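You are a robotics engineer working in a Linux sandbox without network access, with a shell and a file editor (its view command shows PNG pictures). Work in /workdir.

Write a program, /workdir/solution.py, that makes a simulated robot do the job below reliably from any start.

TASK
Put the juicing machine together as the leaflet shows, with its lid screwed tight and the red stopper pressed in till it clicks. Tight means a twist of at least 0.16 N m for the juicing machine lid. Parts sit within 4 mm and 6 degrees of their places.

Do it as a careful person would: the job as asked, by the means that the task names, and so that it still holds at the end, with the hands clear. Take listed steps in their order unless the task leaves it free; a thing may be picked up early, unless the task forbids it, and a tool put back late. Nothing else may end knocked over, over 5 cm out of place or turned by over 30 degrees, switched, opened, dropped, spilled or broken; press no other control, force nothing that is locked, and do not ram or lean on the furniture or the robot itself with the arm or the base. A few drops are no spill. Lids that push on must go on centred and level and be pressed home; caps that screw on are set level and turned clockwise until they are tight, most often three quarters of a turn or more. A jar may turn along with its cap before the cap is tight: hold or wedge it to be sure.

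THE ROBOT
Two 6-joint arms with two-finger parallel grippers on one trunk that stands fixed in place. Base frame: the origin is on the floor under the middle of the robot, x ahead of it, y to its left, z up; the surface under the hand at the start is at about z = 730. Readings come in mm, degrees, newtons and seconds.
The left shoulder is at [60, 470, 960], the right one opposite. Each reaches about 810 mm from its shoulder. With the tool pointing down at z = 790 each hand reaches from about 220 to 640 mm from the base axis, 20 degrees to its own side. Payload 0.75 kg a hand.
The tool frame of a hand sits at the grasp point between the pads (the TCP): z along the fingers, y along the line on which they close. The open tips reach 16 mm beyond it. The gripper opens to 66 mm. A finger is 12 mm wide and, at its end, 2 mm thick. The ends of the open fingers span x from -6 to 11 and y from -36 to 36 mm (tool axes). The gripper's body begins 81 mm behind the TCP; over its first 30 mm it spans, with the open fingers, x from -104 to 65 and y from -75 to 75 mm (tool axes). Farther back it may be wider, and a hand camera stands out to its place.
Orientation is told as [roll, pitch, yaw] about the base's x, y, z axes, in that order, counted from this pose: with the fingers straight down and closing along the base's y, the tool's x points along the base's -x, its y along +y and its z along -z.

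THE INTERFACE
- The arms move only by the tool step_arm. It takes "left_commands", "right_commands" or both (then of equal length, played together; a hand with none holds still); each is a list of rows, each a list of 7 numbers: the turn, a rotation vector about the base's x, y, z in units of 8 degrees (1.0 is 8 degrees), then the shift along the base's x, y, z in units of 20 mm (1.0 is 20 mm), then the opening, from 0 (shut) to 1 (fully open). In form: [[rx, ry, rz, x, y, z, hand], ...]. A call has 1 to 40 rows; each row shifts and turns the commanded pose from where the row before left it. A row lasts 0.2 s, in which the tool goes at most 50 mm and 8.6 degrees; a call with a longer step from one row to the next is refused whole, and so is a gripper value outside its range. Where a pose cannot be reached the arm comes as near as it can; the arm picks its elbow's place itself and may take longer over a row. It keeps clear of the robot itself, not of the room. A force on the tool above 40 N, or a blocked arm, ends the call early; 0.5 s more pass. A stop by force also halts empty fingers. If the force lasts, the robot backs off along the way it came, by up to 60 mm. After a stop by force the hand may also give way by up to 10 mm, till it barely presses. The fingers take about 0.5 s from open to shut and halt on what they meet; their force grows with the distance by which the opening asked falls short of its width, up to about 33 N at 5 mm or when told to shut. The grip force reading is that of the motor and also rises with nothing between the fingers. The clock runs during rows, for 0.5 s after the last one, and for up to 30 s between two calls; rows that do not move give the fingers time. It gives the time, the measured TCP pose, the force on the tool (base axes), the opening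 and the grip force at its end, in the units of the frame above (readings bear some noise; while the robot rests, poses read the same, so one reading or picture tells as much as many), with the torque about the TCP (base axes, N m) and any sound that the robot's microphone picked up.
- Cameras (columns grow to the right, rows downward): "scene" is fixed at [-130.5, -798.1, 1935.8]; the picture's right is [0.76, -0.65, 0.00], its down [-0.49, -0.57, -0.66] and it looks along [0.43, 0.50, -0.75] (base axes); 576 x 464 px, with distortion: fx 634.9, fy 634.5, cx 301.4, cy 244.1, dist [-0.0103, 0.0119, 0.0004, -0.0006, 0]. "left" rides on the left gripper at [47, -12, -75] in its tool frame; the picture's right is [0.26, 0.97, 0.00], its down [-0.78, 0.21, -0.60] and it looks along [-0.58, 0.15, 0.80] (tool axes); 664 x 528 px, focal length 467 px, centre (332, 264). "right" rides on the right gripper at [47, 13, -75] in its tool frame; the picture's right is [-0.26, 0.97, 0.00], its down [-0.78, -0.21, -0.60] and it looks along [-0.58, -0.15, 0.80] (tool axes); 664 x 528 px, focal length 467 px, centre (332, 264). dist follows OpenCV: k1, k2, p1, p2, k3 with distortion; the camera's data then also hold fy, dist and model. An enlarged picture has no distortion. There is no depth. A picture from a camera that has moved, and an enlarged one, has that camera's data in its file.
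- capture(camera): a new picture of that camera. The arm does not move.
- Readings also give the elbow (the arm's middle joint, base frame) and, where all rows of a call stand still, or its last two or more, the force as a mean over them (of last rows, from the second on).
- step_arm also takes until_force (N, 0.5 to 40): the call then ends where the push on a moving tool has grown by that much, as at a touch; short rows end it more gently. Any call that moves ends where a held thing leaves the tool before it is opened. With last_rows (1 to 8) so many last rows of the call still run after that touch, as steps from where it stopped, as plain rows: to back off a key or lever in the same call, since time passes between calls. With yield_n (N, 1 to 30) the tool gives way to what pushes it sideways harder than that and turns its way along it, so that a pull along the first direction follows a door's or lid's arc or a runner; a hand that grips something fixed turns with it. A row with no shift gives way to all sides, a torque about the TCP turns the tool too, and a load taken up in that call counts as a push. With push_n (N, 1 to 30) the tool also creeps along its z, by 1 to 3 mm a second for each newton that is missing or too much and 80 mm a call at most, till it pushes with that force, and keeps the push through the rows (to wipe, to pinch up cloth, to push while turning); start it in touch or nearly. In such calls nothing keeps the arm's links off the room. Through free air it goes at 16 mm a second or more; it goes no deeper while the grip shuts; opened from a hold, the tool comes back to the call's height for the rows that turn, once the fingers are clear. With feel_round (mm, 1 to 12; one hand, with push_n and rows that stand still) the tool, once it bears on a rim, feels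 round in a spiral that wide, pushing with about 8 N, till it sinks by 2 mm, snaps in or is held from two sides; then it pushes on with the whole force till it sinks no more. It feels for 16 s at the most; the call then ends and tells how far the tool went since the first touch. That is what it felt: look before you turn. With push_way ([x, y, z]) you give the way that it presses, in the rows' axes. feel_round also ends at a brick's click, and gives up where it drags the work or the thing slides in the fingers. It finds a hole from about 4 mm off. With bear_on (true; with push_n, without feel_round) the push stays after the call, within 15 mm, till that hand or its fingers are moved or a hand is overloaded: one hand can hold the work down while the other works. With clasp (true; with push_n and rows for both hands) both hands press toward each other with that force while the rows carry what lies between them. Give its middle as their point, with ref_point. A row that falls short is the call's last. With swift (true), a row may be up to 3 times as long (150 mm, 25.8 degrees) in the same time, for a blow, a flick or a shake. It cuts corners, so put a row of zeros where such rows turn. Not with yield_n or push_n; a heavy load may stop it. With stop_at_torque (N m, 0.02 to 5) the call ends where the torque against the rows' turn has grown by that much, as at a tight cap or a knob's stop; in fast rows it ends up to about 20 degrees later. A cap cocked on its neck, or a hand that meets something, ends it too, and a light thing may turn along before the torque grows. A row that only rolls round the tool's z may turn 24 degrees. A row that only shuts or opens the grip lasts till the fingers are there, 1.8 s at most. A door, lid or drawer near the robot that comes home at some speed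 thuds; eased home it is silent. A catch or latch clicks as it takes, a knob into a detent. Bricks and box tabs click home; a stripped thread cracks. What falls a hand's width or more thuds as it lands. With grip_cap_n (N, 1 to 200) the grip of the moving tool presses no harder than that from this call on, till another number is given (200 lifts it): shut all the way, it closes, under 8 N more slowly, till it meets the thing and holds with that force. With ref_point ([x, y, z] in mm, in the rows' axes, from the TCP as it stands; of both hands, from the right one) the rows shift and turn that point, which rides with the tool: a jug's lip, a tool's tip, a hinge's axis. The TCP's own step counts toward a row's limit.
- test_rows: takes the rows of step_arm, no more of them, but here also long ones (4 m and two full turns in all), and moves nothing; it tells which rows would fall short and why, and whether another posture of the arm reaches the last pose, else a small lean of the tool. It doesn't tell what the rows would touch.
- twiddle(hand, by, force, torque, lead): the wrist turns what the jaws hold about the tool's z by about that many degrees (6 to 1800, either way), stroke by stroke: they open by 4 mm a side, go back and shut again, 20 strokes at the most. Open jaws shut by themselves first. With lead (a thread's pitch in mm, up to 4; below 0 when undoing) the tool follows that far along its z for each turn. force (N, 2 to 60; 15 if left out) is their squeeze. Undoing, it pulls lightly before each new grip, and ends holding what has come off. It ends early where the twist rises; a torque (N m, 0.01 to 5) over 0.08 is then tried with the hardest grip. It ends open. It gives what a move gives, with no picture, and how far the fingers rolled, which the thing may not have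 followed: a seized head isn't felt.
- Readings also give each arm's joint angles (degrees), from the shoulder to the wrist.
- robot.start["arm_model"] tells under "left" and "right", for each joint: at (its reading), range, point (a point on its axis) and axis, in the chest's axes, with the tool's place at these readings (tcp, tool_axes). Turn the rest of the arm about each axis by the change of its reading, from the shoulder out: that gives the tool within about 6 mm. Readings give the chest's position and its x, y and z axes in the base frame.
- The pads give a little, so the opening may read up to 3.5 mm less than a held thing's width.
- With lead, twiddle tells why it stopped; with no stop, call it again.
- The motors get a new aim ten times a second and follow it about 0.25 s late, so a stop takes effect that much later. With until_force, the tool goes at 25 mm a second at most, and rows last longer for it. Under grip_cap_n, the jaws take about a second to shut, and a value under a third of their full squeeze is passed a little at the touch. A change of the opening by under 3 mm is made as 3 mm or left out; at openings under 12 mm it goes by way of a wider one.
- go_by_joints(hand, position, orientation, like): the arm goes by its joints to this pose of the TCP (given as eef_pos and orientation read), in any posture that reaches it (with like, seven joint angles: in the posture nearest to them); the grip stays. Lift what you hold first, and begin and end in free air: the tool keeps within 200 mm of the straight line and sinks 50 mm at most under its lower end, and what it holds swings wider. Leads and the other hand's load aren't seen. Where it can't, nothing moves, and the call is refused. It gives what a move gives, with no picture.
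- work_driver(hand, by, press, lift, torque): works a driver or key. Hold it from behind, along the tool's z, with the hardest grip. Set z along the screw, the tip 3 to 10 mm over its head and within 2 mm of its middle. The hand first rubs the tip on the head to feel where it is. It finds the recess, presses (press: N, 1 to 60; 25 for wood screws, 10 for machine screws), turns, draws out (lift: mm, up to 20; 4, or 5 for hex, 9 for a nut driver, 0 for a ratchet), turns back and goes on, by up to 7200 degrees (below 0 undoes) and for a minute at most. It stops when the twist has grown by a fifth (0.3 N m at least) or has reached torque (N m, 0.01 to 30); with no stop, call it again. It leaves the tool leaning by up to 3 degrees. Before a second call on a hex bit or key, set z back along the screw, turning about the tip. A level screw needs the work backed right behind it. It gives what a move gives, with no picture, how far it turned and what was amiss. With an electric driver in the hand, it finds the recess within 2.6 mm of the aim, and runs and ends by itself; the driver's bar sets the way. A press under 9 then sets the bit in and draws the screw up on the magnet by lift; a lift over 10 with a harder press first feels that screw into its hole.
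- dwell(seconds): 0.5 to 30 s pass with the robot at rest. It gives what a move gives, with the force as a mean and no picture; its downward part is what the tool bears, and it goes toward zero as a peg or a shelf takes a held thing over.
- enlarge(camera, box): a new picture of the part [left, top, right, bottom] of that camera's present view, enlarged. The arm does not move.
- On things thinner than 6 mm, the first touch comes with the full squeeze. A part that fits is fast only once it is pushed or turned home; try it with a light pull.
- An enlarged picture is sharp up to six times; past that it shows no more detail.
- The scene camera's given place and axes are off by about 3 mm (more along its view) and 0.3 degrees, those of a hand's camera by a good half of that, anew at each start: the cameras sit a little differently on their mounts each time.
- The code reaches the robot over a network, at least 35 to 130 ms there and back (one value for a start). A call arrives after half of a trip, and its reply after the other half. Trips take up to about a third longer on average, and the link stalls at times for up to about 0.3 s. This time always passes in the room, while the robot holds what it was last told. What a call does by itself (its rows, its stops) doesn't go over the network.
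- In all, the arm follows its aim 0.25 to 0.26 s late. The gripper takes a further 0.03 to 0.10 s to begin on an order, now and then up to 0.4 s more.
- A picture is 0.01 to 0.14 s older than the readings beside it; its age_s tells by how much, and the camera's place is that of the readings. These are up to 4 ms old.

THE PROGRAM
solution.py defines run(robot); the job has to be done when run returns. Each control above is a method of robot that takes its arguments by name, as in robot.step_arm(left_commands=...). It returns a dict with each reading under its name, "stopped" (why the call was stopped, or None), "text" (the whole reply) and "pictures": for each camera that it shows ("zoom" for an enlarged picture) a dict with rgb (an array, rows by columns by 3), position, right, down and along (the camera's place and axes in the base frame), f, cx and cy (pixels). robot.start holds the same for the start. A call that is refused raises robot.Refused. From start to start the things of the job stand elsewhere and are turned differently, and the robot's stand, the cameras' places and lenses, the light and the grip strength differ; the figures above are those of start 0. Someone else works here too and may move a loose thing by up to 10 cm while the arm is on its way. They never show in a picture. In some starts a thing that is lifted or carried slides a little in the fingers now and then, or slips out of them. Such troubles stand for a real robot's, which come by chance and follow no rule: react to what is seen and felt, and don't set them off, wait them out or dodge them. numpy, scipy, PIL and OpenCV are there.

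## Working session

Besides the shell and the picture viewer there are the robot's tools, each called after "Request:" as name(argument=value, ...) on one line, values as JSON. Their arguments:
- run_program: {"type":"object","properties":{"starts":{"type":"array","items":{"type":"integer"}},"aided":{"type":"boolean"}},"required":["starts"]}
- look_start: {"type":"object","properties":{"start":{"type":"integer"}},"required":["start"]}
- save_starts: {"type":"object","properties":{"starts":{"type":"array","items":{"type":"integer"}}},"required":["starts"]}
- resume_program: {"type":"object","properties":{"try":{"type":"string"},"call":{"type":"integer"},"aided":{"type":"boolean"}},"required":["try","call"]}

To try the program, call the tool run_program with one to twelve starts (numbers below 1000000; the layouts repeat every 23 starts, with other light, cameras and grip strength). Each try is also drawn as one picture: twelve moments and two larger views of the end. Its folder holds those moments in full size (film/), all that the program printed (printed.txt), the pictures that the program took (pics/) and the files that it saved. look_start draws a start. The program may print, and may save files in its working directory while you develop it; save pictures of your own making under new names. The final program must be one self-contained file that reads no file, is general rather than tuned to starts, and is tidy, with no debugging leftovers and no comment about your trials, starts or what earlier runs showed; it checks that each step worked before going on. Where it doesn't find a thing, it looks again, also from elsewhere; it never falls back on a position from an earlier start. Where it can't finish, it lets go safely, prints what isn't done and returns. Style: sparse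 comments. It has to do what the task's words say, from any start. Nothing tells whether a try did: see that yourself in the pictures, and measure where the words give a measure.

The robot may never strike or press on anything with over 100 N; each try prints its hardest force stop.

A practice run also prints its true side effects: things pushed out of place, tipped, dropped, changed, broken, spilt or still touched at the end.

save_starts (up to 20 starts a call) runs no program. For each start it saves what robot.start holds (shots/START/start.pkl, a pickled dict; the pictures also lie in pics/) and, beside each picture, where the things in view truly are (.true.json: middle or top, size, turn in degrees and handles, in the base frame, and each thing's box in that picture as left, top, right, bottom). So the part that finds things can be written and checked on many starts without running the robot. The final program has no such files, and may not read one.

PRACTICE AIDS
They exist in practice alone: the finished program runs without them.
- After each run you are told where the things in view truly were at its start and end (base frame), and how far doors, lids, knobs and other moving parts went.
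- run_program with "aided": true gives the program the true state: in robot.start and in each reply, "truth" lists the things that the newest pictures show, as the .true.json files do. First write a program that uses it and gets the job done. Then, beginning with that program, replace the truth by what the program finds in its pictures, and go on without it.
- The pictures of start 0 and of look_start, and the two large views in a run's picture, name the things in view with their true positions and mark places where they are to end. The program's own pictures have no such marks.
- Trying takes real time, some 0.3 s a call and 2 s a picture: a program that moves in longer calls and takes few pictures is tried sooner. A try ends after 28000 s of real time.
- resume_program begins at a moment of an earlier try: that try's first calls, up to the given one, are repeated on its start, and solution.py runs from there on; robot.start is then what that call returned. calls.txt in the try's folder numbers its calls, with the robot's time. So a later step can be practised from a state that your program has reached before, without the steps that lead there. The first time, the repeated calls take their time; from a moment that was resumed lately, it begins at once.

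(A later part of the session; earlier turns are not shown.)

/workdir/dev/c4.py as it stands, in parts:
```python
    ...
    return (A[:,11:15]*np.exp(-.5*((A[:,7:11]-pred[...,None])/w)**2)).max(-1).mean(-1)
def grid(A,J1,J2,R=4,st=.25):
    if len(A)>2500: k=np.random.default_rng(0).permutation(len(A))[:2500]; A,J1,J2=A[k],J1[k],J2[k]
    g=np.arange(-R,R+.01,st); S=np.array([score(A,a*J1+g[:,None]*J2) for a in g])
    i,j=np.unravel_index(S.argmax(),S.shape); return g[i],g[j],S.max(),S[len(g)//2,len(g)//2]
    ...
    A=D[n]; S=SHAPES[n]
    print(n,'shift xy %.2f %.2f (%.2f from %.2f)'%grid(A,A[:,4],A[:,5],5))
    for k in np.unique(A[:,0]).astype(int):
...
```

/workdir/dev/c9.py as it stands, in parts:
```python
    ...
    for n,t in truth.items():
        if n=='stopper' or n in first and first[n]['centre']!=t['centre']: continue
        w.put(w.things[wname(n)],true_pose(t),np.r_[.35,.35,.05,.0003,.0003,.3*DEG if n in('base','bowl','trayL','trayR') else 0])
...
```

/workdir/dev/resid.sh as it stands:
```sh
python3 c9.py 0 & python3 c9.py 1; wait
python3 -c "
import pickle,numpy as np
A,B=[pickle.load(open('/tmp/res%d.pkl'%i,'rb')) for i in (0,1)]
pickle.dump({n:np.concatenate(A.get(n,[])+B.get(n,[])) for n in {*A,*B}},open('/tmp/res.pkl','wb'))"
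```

```bash
cd /workdir/dev; sed -i "s/if n=='stopper' or n in first/if n=='stopper' or 'leaflet' in n or n in first/" c9.py; sed -i "s/def grid(A,J1,J2,R=4,st=.25)/def grid(A,J1,J2,R=1.75,st=.25)/; s/A\[:,4\],A\[:,5\],5))/A[:,4],A[:,5]))/" c4.py; sed -i 's/def grid(/def grid2(/; s/%grid(/%grid2(/; s/=grid(/=grid2(/' c4.py; time bash resid.sh; python3 c4.py base tray bowl
```

```text
base shift xy 0.25 0.00 (0.47 from 0.47)
   ring [ 69.6 128.6] -> 69.60 128.60  (0.73 from 0.73) 4528 
   ring [  7.7 183.2] -> 7.70 183.20  (0.45 from 0.45) 1312 
   ring [ 10.  155.7] -> 10.00 155.70  (0.56 from 0.56) 1092 
   ring [ 64.7 156.1] -> 65.45 156.35  (0.40 from 0.33) 5516 
   ring [ 64.7 156.1] -> 64.95 156.35  (0.56 from 0.53) 1088 
   ring [ 69.7 156.1] -> 69.70 156.10  (0.59 from 0.59) 5926 
   ring [ 69.7 156.1] -> 69.20 156.10  (0.50 from 0.38) 1168 
   ring [42.4 14.7] -> 42.40 14.45  (0.55 from 0.55) 4534 xy -0.50 0.25
   ring [39.3 14.7] -> 41.05 12.95  (0.46 from 0.34) 4199 xy -1.75 0.50
   ring [42.4 14.7] -> 42.40 14.70  (0.55 from 0.55) 4105 xy -0.50 0.25
   ring [39.3 14.7] -> 39.80 12.95  (0.45 from 0.34) 3810 xy -1.50 0.25
   line [-136.  122.    4.  -54.  122.    4.] by [ 0.  -0.5 -0.5] (0.62 from 0.59)
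   line [-54. 122.   4.  59.  64.   4.] by [-0.8  -1.56  0.25] (0.46 from 0.24)
   line [  59.  -64.    4.  -54. -122.    4.] by [-0.68  1.33  1.75] (0.38 from 0.13)
   line [ -54. -122.    4. -136. -122.    4.] by [0.   0.25 0.5 ] (0.42 from 0.36)
   line [-153. -105.    4. -153.  105.    4.] by [0.   0.   0.25] (0.64 from 0.64)
   line [-136.  122.   10.  -54.  122.   10.] by [ 0.   -0.25 -0.25] (0.60 from 0.60)
   line [-54. 122.  10.  59.  64.  10.] by [-0.8  -1.56  0.25] (0.52 from 0.30)
   line [59. 64. 10. 72. 48. 10.] by [-1.36 -1.1   1.  ] (0.47 from 0.23)
   line [72. 48. 10. 78. 22. 10.] by [-0.97 -0.22  0.75] (0.55 from 0.45)
   line [ 78.  22.  10.  78. -22.  10.] by [-1.75  0.    0.5 ] (0.41 from 0.20)
   line [ 78. -22.  10.  72. -48.  10.] by [-0.97  0.22  1.5 ] (0.52 from 0.48)
   line [ 72. -48.  10.  59. -64.  10.] by [-1.16  0.95  1.75] (0.51 from 0.29)
   line [  59.  -64.   10.  -54. -122.   10.] by [-0.34  0.67 -1.25] (0.46 from 0.33)
   line [ -54. -122.   10. -136. -122.   10.] by [0.   0.5  0.25] (0.50 from 0.45)
   line [-153. -105.   10. -153.  105.   10.] by [-0.25  0.    0.  ] (0.57 from 0.56)
   cone (70.7, 40, 70.5, 120) dr 0.50 (0.52 from 0.48)
   cone (7.5, 158, 7.5, 182) dr 0.25 (0.40 from 0.40)
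   cone (9.8, 143, 9.8, 155) dr 0.50 (0.34 from 0.29)
tray shift xy 0.00 0.00 (0.61 from 0.61)
   line [ 175. -140.    9.  175.  140.    9.] by [-0.25  0.    0.  ] (0.54 from 0.52)
   line [ 172. -140.    9.  172.  140.    9.] by [1.75 0.   1.25] (0.44 from 0.25)
   line [ 155.  160.    9. -155.  160.    9.] by [0. 0. 0.] (0.73 from 0.73)
   line [ 155.  157.    9. -155.  157.    9.] by [0. 0. 0.] (0.66 from 0.66)
   line [ 155.  160.    0. -155.  160.    0.] by [ 0.  -0.5  0.5] (0.63 from 0.46)
   line [-175.  140.    9. -175. -140.    9.] by [-0.    0.   -0.25] (0.81 from 0.81)
   line [-172.  140.    9. -172. -140.    9.] by [-0.25  0.    0.  ] (0.79 from 0.76)
   line [-175.  140.    0. -175. -140.    0.] by [ 0.5  -0.    1.75] (0.48 from 0.28)
   line [-155. -160.    9.  155. -160.    9.] by [-0.   -0.   -0.25] (0.75 from 0.75)
   line [-155. -157.    9.  155. -157.    9.] by [0. 0. 0.] (0.56 from 0.56)
   line [-155. -160.    0.  155. -160.    0.] by [ 0.    1.   -0.25] (0.58 from 0.40)
bowl shift xy 0.25 0.00 (0.35 from 0.34)
   ring [64.7 84.7] -> 64.70 84.95  (0.43 from 0.42) 6948 
   ring [61.5 85. ] -> 63.25 86.75  (0.27 from 0.18) 6595 
   ring [62.3  0.8] -> 62.05 1.05  (0.27 from 0.25) 5997 
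   ring [58.5  5. ] -> 58.50 5.50  (0.19 from 0.18) 6099 
   ring [15.5  2.5] -> 15.50 2.75  (0.18 from 0.18) 1827 
   ring [11.5 23.7] -> 11.75 24.95  (0.50 from 0.40) 1890 xy 0.50 -0.25
   ring [ 7.  23.7] -> 7.25 24.20  (0.71 from 0.65) 1519 xy 0.00 0.25
   ring [11.5  0. ] -> 11.00 -1.25  (0.69 from 0.64) 787 xy -0.25 0.25
   line [-45.  44.   1. -88.  75.   1.] by [0.14 0.2  1.75] (0.44 from 0.39)
   line [-45.  44.  22. -88.  75.  22.] by [-0.29 -0.41  0.5 ] (0.76 from 0.72)
   line [ -57.   27.    1. -100.   57.    1.] by [-0.14 -0.2  -0.5 ] (0.75 from 0.63)
   line [ -57.   27.   22. -100.   57.   22.] by [-0.43 -0.61  1.  ] (0.64 from 0.59)
   line [-88.  75.   1. -88.  75.  22.] by [-0.75 -0.75  0.  ] (0.51 from 0.38)
   line [-100.   57.    1. -100.   57.   22.] by [-0.25  0.25 -0.  ] (0.41 from 0.41)
   line [ -88.   75.    1. -100.   57.    1.] by [-0.41  0.29  1.  ] (0.70 from 0.68)
   line [ -88.   75.   22. -100.   57.   22.] by [0.   0.   0.25] (0.44 from 0.43)
   line [-57. -27.   1. -87. -48.   1.] by [0. 0. 0.] (0.69 from 0.69)
   line [-57. -27.  16. -87. -48.  16.] by [-0.14  0.2  -0.75] (0.55 from 0.44)
   line [-45. -44.   1. -75. -65.   1.] by [-0.14  0.2   0.25] (0.66 from 0.50)
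   line [-45. -44.  16. -75. -65.  16.] by [-0.   0.  -0.5] (0.69 from 0.64)
   line [-87. -48.   1. -87. -48.  16.] by [-1.25  0.5  -0.  ] (0.35 from 0.17)
   line [-75. -65.   1. -75. -65.  16.] by [1.   1.25 0.  ] (0.37 from 0.25)
   line [-87. -48.   1. -75. -65.   1.] by [-0.41 -0.29 -1.25] (0.19 from 0.09)
   line [-87. -48.  16. -75. -65.  16.] by [-0.41 -0.29  0.  ] (0.28 from 0.25)
   cone (62.5, 0, 64.5, 85) dr -0.50 (0.41 from 0.34)
   cone (11.5, 0, 11.5, 23) dr 0.25 (0.47 from 0.43)
real	3m5.138s
user	6m6.184s
sys	0m1.526s
```

```bash
cd /workdir; ls; ls dev; wc -l dev/p*.py
```

```text
dev
mont.py
pics
runs
shots
solution.py
start0
__pycache__
c1.py
c2.py
c3.py
c4.py
c5.py
c6.py
c7.py
c8.py
c9.py
devlib.py
f0.py
f1.py
f2.py
f3.py
harness.py
l1.py
p1_geometry.py
p2_shapes.py
p3_vision.py
p4_world.py
p5_motion.py
p6_find.py
resid.sh
s1.py
t1.py
t2.py
t3.py
t4.py
x0.py
  242 dev/p1_geometry.py
   95 dev/p2_shapes.py
  172 dev/p3_vision.py
  246 dev/p4_world.py
  147 dev/p5_motion.py
  110 dev/p6_find.py
 1012 total
```

```bash
cd /workdir/dev; cat p1_geometry.py p2_shapes.py
```

```text
"""Assembles the juicing machine in the order of its leaflet.

Every part is a known shape whose edges are fitted to the pictures. One Kalman filter holds the
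poses of all parts together with the errors of the two arms and of the cameras, so that each
picture, from whichever camera, tells where the hands and the parts really are.
Lengths are in mm; angles are in degrees, except in twists, which turn by radians.
"""
import cv2
import numpy as np
from scipy.sparse.csgraph import dijkstra
from scipy.spatial import ConvexHull, cKDTree
from scipy.spatial.transform import Rotation

TABLE, TRAY = 730.0, 735.0
UP = np.array([0.0, 0.0, 1.0])
DOWN_POSE = np.diag([-1.0, 1.0, -1.0])
DEG = np.pi / 180


# ---------------------------------------------------------------- geometry

def turn(vector):
    return Rotation.from_rotvec(vector).as_matrix()


def about(axis, angle):
    i, j = {"x": (1, 2), "y": (2, 0), "z": (0, 1)}[axis]
    cos, sin = np.cos(np.multiply(angle, DEG)), np.sin(np.multiply(angle, DEG))
    axes = np.tile(np.eye(3), np.shape(angle) + (1, 1))
    axes[..., i, i], axes[..., i, j], axes[..., j, i], axes[..., j, j] = cos, -sin, sin, cos
    return axes


def frame(point=(0, 0, 0), axes=np.eye(3)):
    pose = np.tile(np.eye(4), np.broadcast_shapes(np.shape(point)[:-1], np.shape(axes)[:-2]) + (1, 1))
    pose[..., :3, :3], pose[..., :3, 3] = axes, point
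    return pose


def spun(angle):
    return frame(axes=about("z", angle))


def inverse(pose):
    return np.linalg.inv(pose)


def carry(pose, points):
    return np.asarray(points, float) @ pose[:3, :3].T + pose[:3, 3]


def twisted(pose, twist):
    """The pose shifted by twist[:3] and turned about its own origin by twist[3:]."""
    return frame(pose[:3, 3] + twist[:3], turn(twist[3:]) @ pose[:3, :3])


def twist_between(start, end):
    spin = Rotation.from_matrix(end[:3, :3] @ start[:3, :3].T).as_rotvec()
    return np.r_[end[:3, 3] - start[:3, 3], spin]


def shifted(pose, by):
    return frame(pose[..., :3, 3] + by, pose[..., :3, :3])


def norm(vector):
    return float(np.linalg.norm(vector))


def unit(vector):
    return np.asarray(vector, float) / max(norm(vector), 1e-9)


def bearing(vector):
    return float(np.arctan2(vector[1], vector[0]) / DEG)


def wrapped(angle):
    return (angle + 180) % 360 - 180


def tilt_of(pose):
    return float(np.arccos(np.clip(pose[2, 2], -1, 1)) / DEG)


def polar(radius, angle, z=0.0):
    return np.array([radius * np.cos(angle * DEG), radius * np.sin(angle * DEG), z])


def lever(offset):
    """Carries a twist over to a point that lies at this offset from its centre."""
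    x, y, z = offset
    matrix = np.eye(6)
    matrix[:3, 3:] = [[0, z, -y], [-z, 0, x], [y, -x, 0]]
    return matrix


def both(axes):
    return np.kron(np.eye(2), axes)


def spread(mm, degrees):
    return np.r_[np.ones(3) * mm, np.ones(3) * np.multiply(degrees, DEG)]


class Lathe:
    """A surface of revolution about an upright axis, given by its (radius, height) profile."""

    def __init__(self, profile, at=(0, 0), opaque=True):
        self.profile = np.array(profile, float)
        self.at = np.r_[at[:2], 0.0]
        self.opaque = opaque

    def hides(self, eye, rays, ends):
        eye = eye - self.at
        (r0, z0), (r1, z1) = self.profile[:-1].T, self.profile[1:].T
        z1 = np.where(abs(z1 - z0) < 0.02, z0 + 0.02, z1)
        slope = (r1 - r0) / (z1 - z0)
        start, rate = r0 + slope * (eye[2] - z0), slope * rays[:, 2:]
        a = (rays[:, :2] ** 2).sum(1)[:, None] - rate ** 2
        b = (rays[:, :2] @ eye[:2])[:, None] - start * rate
        square = b * b - a * (eye[:2] @ eye[:2] - start ** 2)
        root, a = np.sqrt(np.maximum(square, 0)), np.where(abs(a) < 1e-9, 1e-9, a)
        hit = np.zeros(len(rays), bool)
        for t in ((-b - root) / a, (-b + root) / a):
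            z = eye[2] + t * rays[:, 2:]
            hit |= ((square > 0) & (t > 0) & (t < ends[:, None]) & ((z - z0) * (z - z1) <= 0)).any(1)
        return hit

    def skin(self, step):
        points = []
        for start, end in zip(self.profile[:-1], self.profile[1:]):
            for radius, z in np.linspace(start, end, int(norm(end - start) / step) + 2):
                angle = np.linspace(0, 2 * np.pi, int(2 * np.pi * radius / step) + 1, endpoint=False)
                points.append(np.stack([radius * np.cos(angle), radius * np.sin(angle), z + 0 * angle], 1))
        return np.concatenate(points) + self.at

    def corners(self):
        return np.array([polar(r, a, z) + self.at for r, z in self.profile for a in range(0, 360, 30)])


class Hull:
    """A convex solid."""

    def __init__(self, points, margin=0.0):
        self.points = np.array(points, float)
        self.planes = np.unique(ConvexHull(self.points).equations.round(5), axis=0)
        self.margin = margin
        self.opaque = True

    def hides(self, eye, rays, ends):
        height = self.planes[:, :3] @ eye + self.planes[:, 3] - self.margin
        rate = rays @ self.planes[:, :3].T
        t = -height / np.where(abs(rate) < 1e-9, 1e-9, rate)
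        enter = np.where(rate <= -1e-9, t, -np.inf).max(1)
        leave = np.where(rate > -1e-9, t, np.inf).min(1)
        return (enter < np.minimum(leave, ends)) & (enter > 0)

    def skin(self, step):
        points = []
        for corners in self.points[ConvexHull(self.points).simplices]:
            n = int(np.linalg.norm(corners - np.roll(corners, 1, 0), axis=1).max() / step) + 1
            points.append(np.array([(i, j, n - i - j) for i in range(n + 1) for j in range(n + 1 - i)]) / n @ corners)
        return np.concatenate(points)

    def corners(self):
        return self.points


def box(xs, ys, zs, angle=0.0):
    return np.array([[x, y, z] for x in xs for y in ys for z in zs], float) @ about("z", angle).T


def box_edges(xs, ys, zs, angle=0.0):
    points = box(xs, ys, zs, angle)
    pairs = [(0, 4), (1, 5), (2, 6), (3, 7), (4, 5), (6, 7), (4, 6), (5, 7)]
    return [points[list(pair)] for pair in pairs]


class Shape:
    """Solids, and the edges that show in pictures: rings, straight lines and outlines of cones.

    A ring is (radius, height[, x, y[, from angle, to angle]]), a cone (r0, z0, r1, z1[, x, y]).
    """

    def __init__(self, solids, rings=(), cones=(), lines=()):
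        self.solids = solids
        self.rings = [tuple(ring) + (0, 0, 0, 360)[len(ring) - 2:] for ring in rings]
        self.cones = [tuple(cone) + (0, 0)[len(cone) - 4:] for cone in cones]
        self.lines = [np.array(line[i:i + 2], float) for line in lines for i in range(len(line) - 1)]
        self.corners = np.concatenate([solid.corners() for solid in solids])
        self.middle = (self.corners.min(0) + self.corners.max(0)) / 2
        self.size = np.linalg.norm(self.corners - self.middle, axis=1).max()
        self.height = self.corners[:, 2].max()
        self.radius = np.hypot(*self.corners[:, :2].T).max()
        self.skins = {}

    def edges(self, eye, step):
        """Points about one step apart on all edges seen from the eye, with tangents and edge numbers."""
        pieces = []
        for radius, z, x, y, first, last in self.rings:
            count = max(int((last - first) * DEG * radius / step), int((last - first) / 24), 2)
            angle = (first + (np.arange(count) + 0.5) / count * (last - first)) * DEG
            cos, sin = np.cos(angle), np.sin(angle)
            pieces.append((np.stack([x + radius * cos, y + radius * sin, z + 0 * cos], 1),
                           np.stack([-sin, cos, 0 * cos], 1)))
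        lines = list(self.lines)
        for r0, z0, r1, z1, x, y in self.cones:
            away = eye[:2] - (x, y)
            ratio = (r0 + (r1 - r0) / (z1 - z0) * (eye[2] - z0)) / max(norm(away), 1e-6)
            for side in (-1, 1):
                angle = bearing(away) + side * np.arccos(np.clip(ratio, -1, 1)) / DEG
                ends = np.array([polar(r0, angle, z0), polar(r1, angle, z1)]) + (x, y, 0)
                lines.append(ends if abs(ratio) < 0.97 else ends[[0, 0]])
        for start, end in lines:
            count = int(norm(end - start) / step)
            along = (np.arange(count)[:, None] + 0.5) / max(count, 1)
            pieces.append((start + along * (end - start), np.tile(unit(end - start), (count, 1))))
        numbers = np.concatenate([np.full(len(piece[0]), i) for i, piece in enumerate(pieces)])
        return np.concatenate([p[0] for p in pieces]), np.concatenate([p[1] for p in pieces]), numbers

    def hides(self, pose, eye, points, slack=2.5):
        """Which of the points this shape hides from the eye."""
        back = inverse(pose)
        eye = carry(back, eye)
        rays = carry(back, points) - eye
        length = np.linalg.norm(rays, axis=1)
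        along = np.clip(rays @ (self.middle - eye) / length ** 2, 0, 1)
        near = np.linalg.norm(eye + along[:, None] * rays - self.middle, axis=1) < self.size + 5
        hidden = np.zeros(len(points), bool)
        if near.any():
            for solid in self.solids:
                if solid.opaque:
                    hidden[near] |= solid.hides(eye, rays[near], 1 - slack / length[near])
        return hidden

    def skin(self, step):
        """Points about one step apart all over the surface."""
        if step not in self.skins:
            points = np.concatenate([solid.skin(step) for solid in self.solids])
            self.skins[step] = points[np.unique(np.round(points / (0.8 * step)), axis=0, return_index=True)[1]]
        return self.skins[step]
# ---------------------------------------------------------------- the parts

DECK = 141.0
JUICE_SIDE, PULP_SIDE = 215.0, 145.0
SPOUT_RADIUS, SPOUT_TOP = 109.5, 24.0
RING_RADIUS, PLATE_TOP = 125.5, 10.0


def tray_shape():
    solids, lines = [Hull(box((-174, 174), (-159, 159), (0, 4.5)))], []
    for angle, half, side in ((0, 175, 140), (90, 160, 155), (180, 175, 140), (270, 160, 155)):
        solids.append(Hull(box((half - 2.7, half - 0.3), (-side - 10, side + 10), (0, 8.7), angle)))
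        lines += [box([half - inset], (-side, side), [z], angle) for inset, z in ((0, 9), (3, 9), (0, 0.5))]
    return Shape(solids, lines=lines)


def base_shape():
    half = [(-153, 105), (-148, 117), (-136, 122), (-54, 122), (59, 64), (72, 48), (78, 22)]
    outline = half + [(x, -y) for x, y in half[::-1]]
    seats = [tuple(polar(RING_RADIUS, side)[:2]) for side in (JUICE_SIDE, PULP_SIDE)]
    solids = [Hull([(x, y, z) for x, y in outline for z in (0, PLATE_TOP)]),
              Lathe([(66, 10), (69.4, 22), (69.4, DECK), (9.6, DECK), (9.6, 156), (7.3, 157), (7.3, 183), (0, 186)]),
              Lathe([(69.4, DECK), (69.4, 156), (65, 156), (65, DECK)])]
    solids += [Lathe([(42.5, 10), (42.5, 15), (39, 15), (39, 10)], at) for at in seats]
    rings = [(69.6, 128.6), (7.7, 183.2), (10, 155.7)]
    rings += [(r, 156.1, 0, 0, *span) for r in (64.7, 69.7) for span in ((-132, 132), (158, 202))]
    rings += [(r, z, *at) for at in seats for r, z in ((42.4, 14.7), (39.3, 14.7))]
    lines = [[(x, y, z) for x, y in outline + outline[:1]] for z in (3.7, 9.8)]
    return Shape(solids, rings, [(70.7, 40, 70.5, 120), (7.5, 158, 7.5, 182), (9.8, 143, 9.8, 155)], lines)


def bowl_shape():
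    pulp, juice = ((62, 115), (-10.5, 10.5), (1.2, 21.5), PULP_SIDE), ((62, 99), (-10.5, 10.5), (1.2, 16.5), JUICE_SIDE)
    x, y, _ = polar(SPOUT_RADIUS, JUICE_SIDE)
    solids = [Lathe([(15.5, 0), (62.5, 0), (64.5, 85), (61.5, 85), (59, 5), (15.5, 5), (15.5, 0)], opaque=False),
              Hull(box(*pulp)), Hull(box(*juice)),
              Lathe([(7, 0), (11.5, 0), (11.5, SPOUT_TOP), (7, SPOUT_TOP), (7, 0)], (x, y))]
    rings = [(64.7, 84.7), (61.5, 85), (62.3, 0.8), (58.5, 5), (15.5, 2.5),
             (11.5, 23.7, x, y), (7, 23.7, x, y), (11.5, 0, x, y)]
    return Shape(solids, rings, [(62.5, 0, 64.5, 85), (11.5, 0, 11.5, 23, x, y)], box_edges(*pulp) + box_edges(*juice))


def cage_shape():
    hoops = [Lathe([(53, 52.5), (57.7, 52.5), (57.7, 62), (53, 61), (53, 52.5)]),
             Lathe([(47, 0), (55.7, 1), (55.7, 8), (47, 8), (47, 0)])]
    bars = Lathe([(54, 8), (56, 53)], opaque=False)
    rings = [(57.8, 62), (53, 60.8), (53.2, 52.5), (57.5, 52.3), (55.8, 8), (47, 8), (55.5, 1.6), (47.2, 0.3)]
    return Shape(hoops + [bars], rings)


CUP_PROFILE = [(0, 0), (36.5, 0), (43, 95), (40, 95), (33.7, 4), (0, 4)]
SHAPES = {
    "base": base_shape(),
    "beaker": Shape([Lathe(CUP_PROFILE, opaque=False)],
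                    [(43, 95), (40, 95), (41.8, 72.7), (40.5, 52.5), (39, 30), (36.4, 0), (33.9, 4.5)],
                    [(36.5, 0, 43, 95)]),
    "cup": Shape([Lathe(CUP_PROFILE)], [(42.9, 95), (40, 95), (36.5, 0.5)], [(36.3, 0, 42.8, 95)]),
    "sieve": Shape([Lathe([(0, 0), (25, 0), (38, 17), (38.5, 26.5), (46, 26.5), (46, 31), (35.5, 31), (34, 18),
                           (23.5, 2.5), (0, 2.5)])],
                   [(46, 31), (35.5, 31.1), (45.8, 26.6), (34, 18), (38, 17), (25, 0)], [(25, 0, 37, 16)]),
    "bowl": bowl_shape(),
    "seal": Shape([Lathe([(10.5, 1.5), (15, 0), (15, 5), (18.6, 5), (19, 19), (10.5, 19), (10.5, 1.5)])],
                  [(19, 19), (10.5, 19.1), (18.6, 5), (10.7, 1.7)], [(18.8, 5, 19, 19)]),
    "cage": cage_shape(),
    "strainer": Shape([Lathe([(30, 0), (39, 1), (39, 8), (50.5, 67.5), (59, 67.5), (59.3, 74), (48.8, 74),
                              (47.5, 65.5), (37, 8), (30, 8), (30, 0)])],
                      [(59.3, 74), (48.8, 74), (58.8, 67.5), (47.5, 65.5), (38.7, 7.5), (39.2, 1.4)],
                      [(39.4, 8, 50.4, 67)]),
    "auger": Shape([Lathe([(0, 0), (26.4, 0), (33, 30), (34, 49.6), (20, 57.4), (10.8, 57.4), (10.7, 78), (0, 80)])],
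                   [(10.7, 78), (10.9, 57.4), (34, 49.6), (26.4, 0)], [(10.7, 58, 10.7, 78)]),
    "lid": Shape([Lathe([(66, 0), (70.3, 0), (70.3, 15), (60, 14.8), (66, 0)]),
                  Lathe([(60, 14.8), (27, 15.5), (27, 81), (24, 81), (24, 12)], opaque=False)],
                 [(70.2, 15), (60, 14.8), (69.8, -0.5), (26.8, 79.8), (24, 80), (27, 15.5)], [(27, 15, 27, 80)]),
    "hopper": Shape([Lathe([(27.8, 1), (31.3, 0), (31, 17), (54.6, 43), (53, 44), (28, 18), (23, 17.5), (23, 14),
                            (28, 14), (27.8, 1)])],
                    [(54.6, 43.3), (22.8, 17.5), (31.4, 0.2), (27.8, 1)], [(31.3, 0, 31, 16), (30.6, 17, 54.5, 43)]),
    "pusher": Shape([Lathe([(0, 0), (21.3, 1), (21.3, 52), (27.6, 52), (28, 55.8), (14, 56.8), (16.8, 84.3),
                            (13, 89.7), (0, 90)])],
                    [(28, 55.8), (27.6, 52), (16.8, 84.3), (13, 89.7), (14, 56.8), (21.8, 1.8)],
                    [(21.3, 2, 21.3, 52), (14, 57, 16.9, 84)]),
    "stopper": Shape([Lathe([(0, 0), (6.6, 0), (6.6, 14), (10.8, 14), (10.8, 30), (9, 32), (0, 32)])],
                     [(6.6, 0.4), (10.9, 14.1), (10.4, 31.4)], [(6.7, 1, 6.7, 14), (10.9, 14, 10.9, 30)]),
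    "tray": tray_shape(),
}


def finger_shape(side):
    sections = [(16, -6, 7, 0, 2.5), (-40, -23, 24, 5, 24), (-50, -27, 28, 6, 26), (-71, -20, 20, 7, 26)]
    return Shape([Hull([(x, side * y, z) for z, x0, x1, y0, y1 in sections for x in (x0, x1) for y in (y0, y1)], 2.0)])


FINGERS = {side: finger_shape(side) for side in (-1, 1)}
PALM = Shape([Hull(box((-22, 30), (-75, 75), (-100, -71)), 2.0), Hull(box((-42, 28), (-32, 32), (-215, -100)), 2.0),
              Hull(box((-118, -42), (-24, 24), (-152, -108)), 2.0)])
LINK = Shape([Hull(box((-28, 28), (-32, 32), (-20, 320)))])
```

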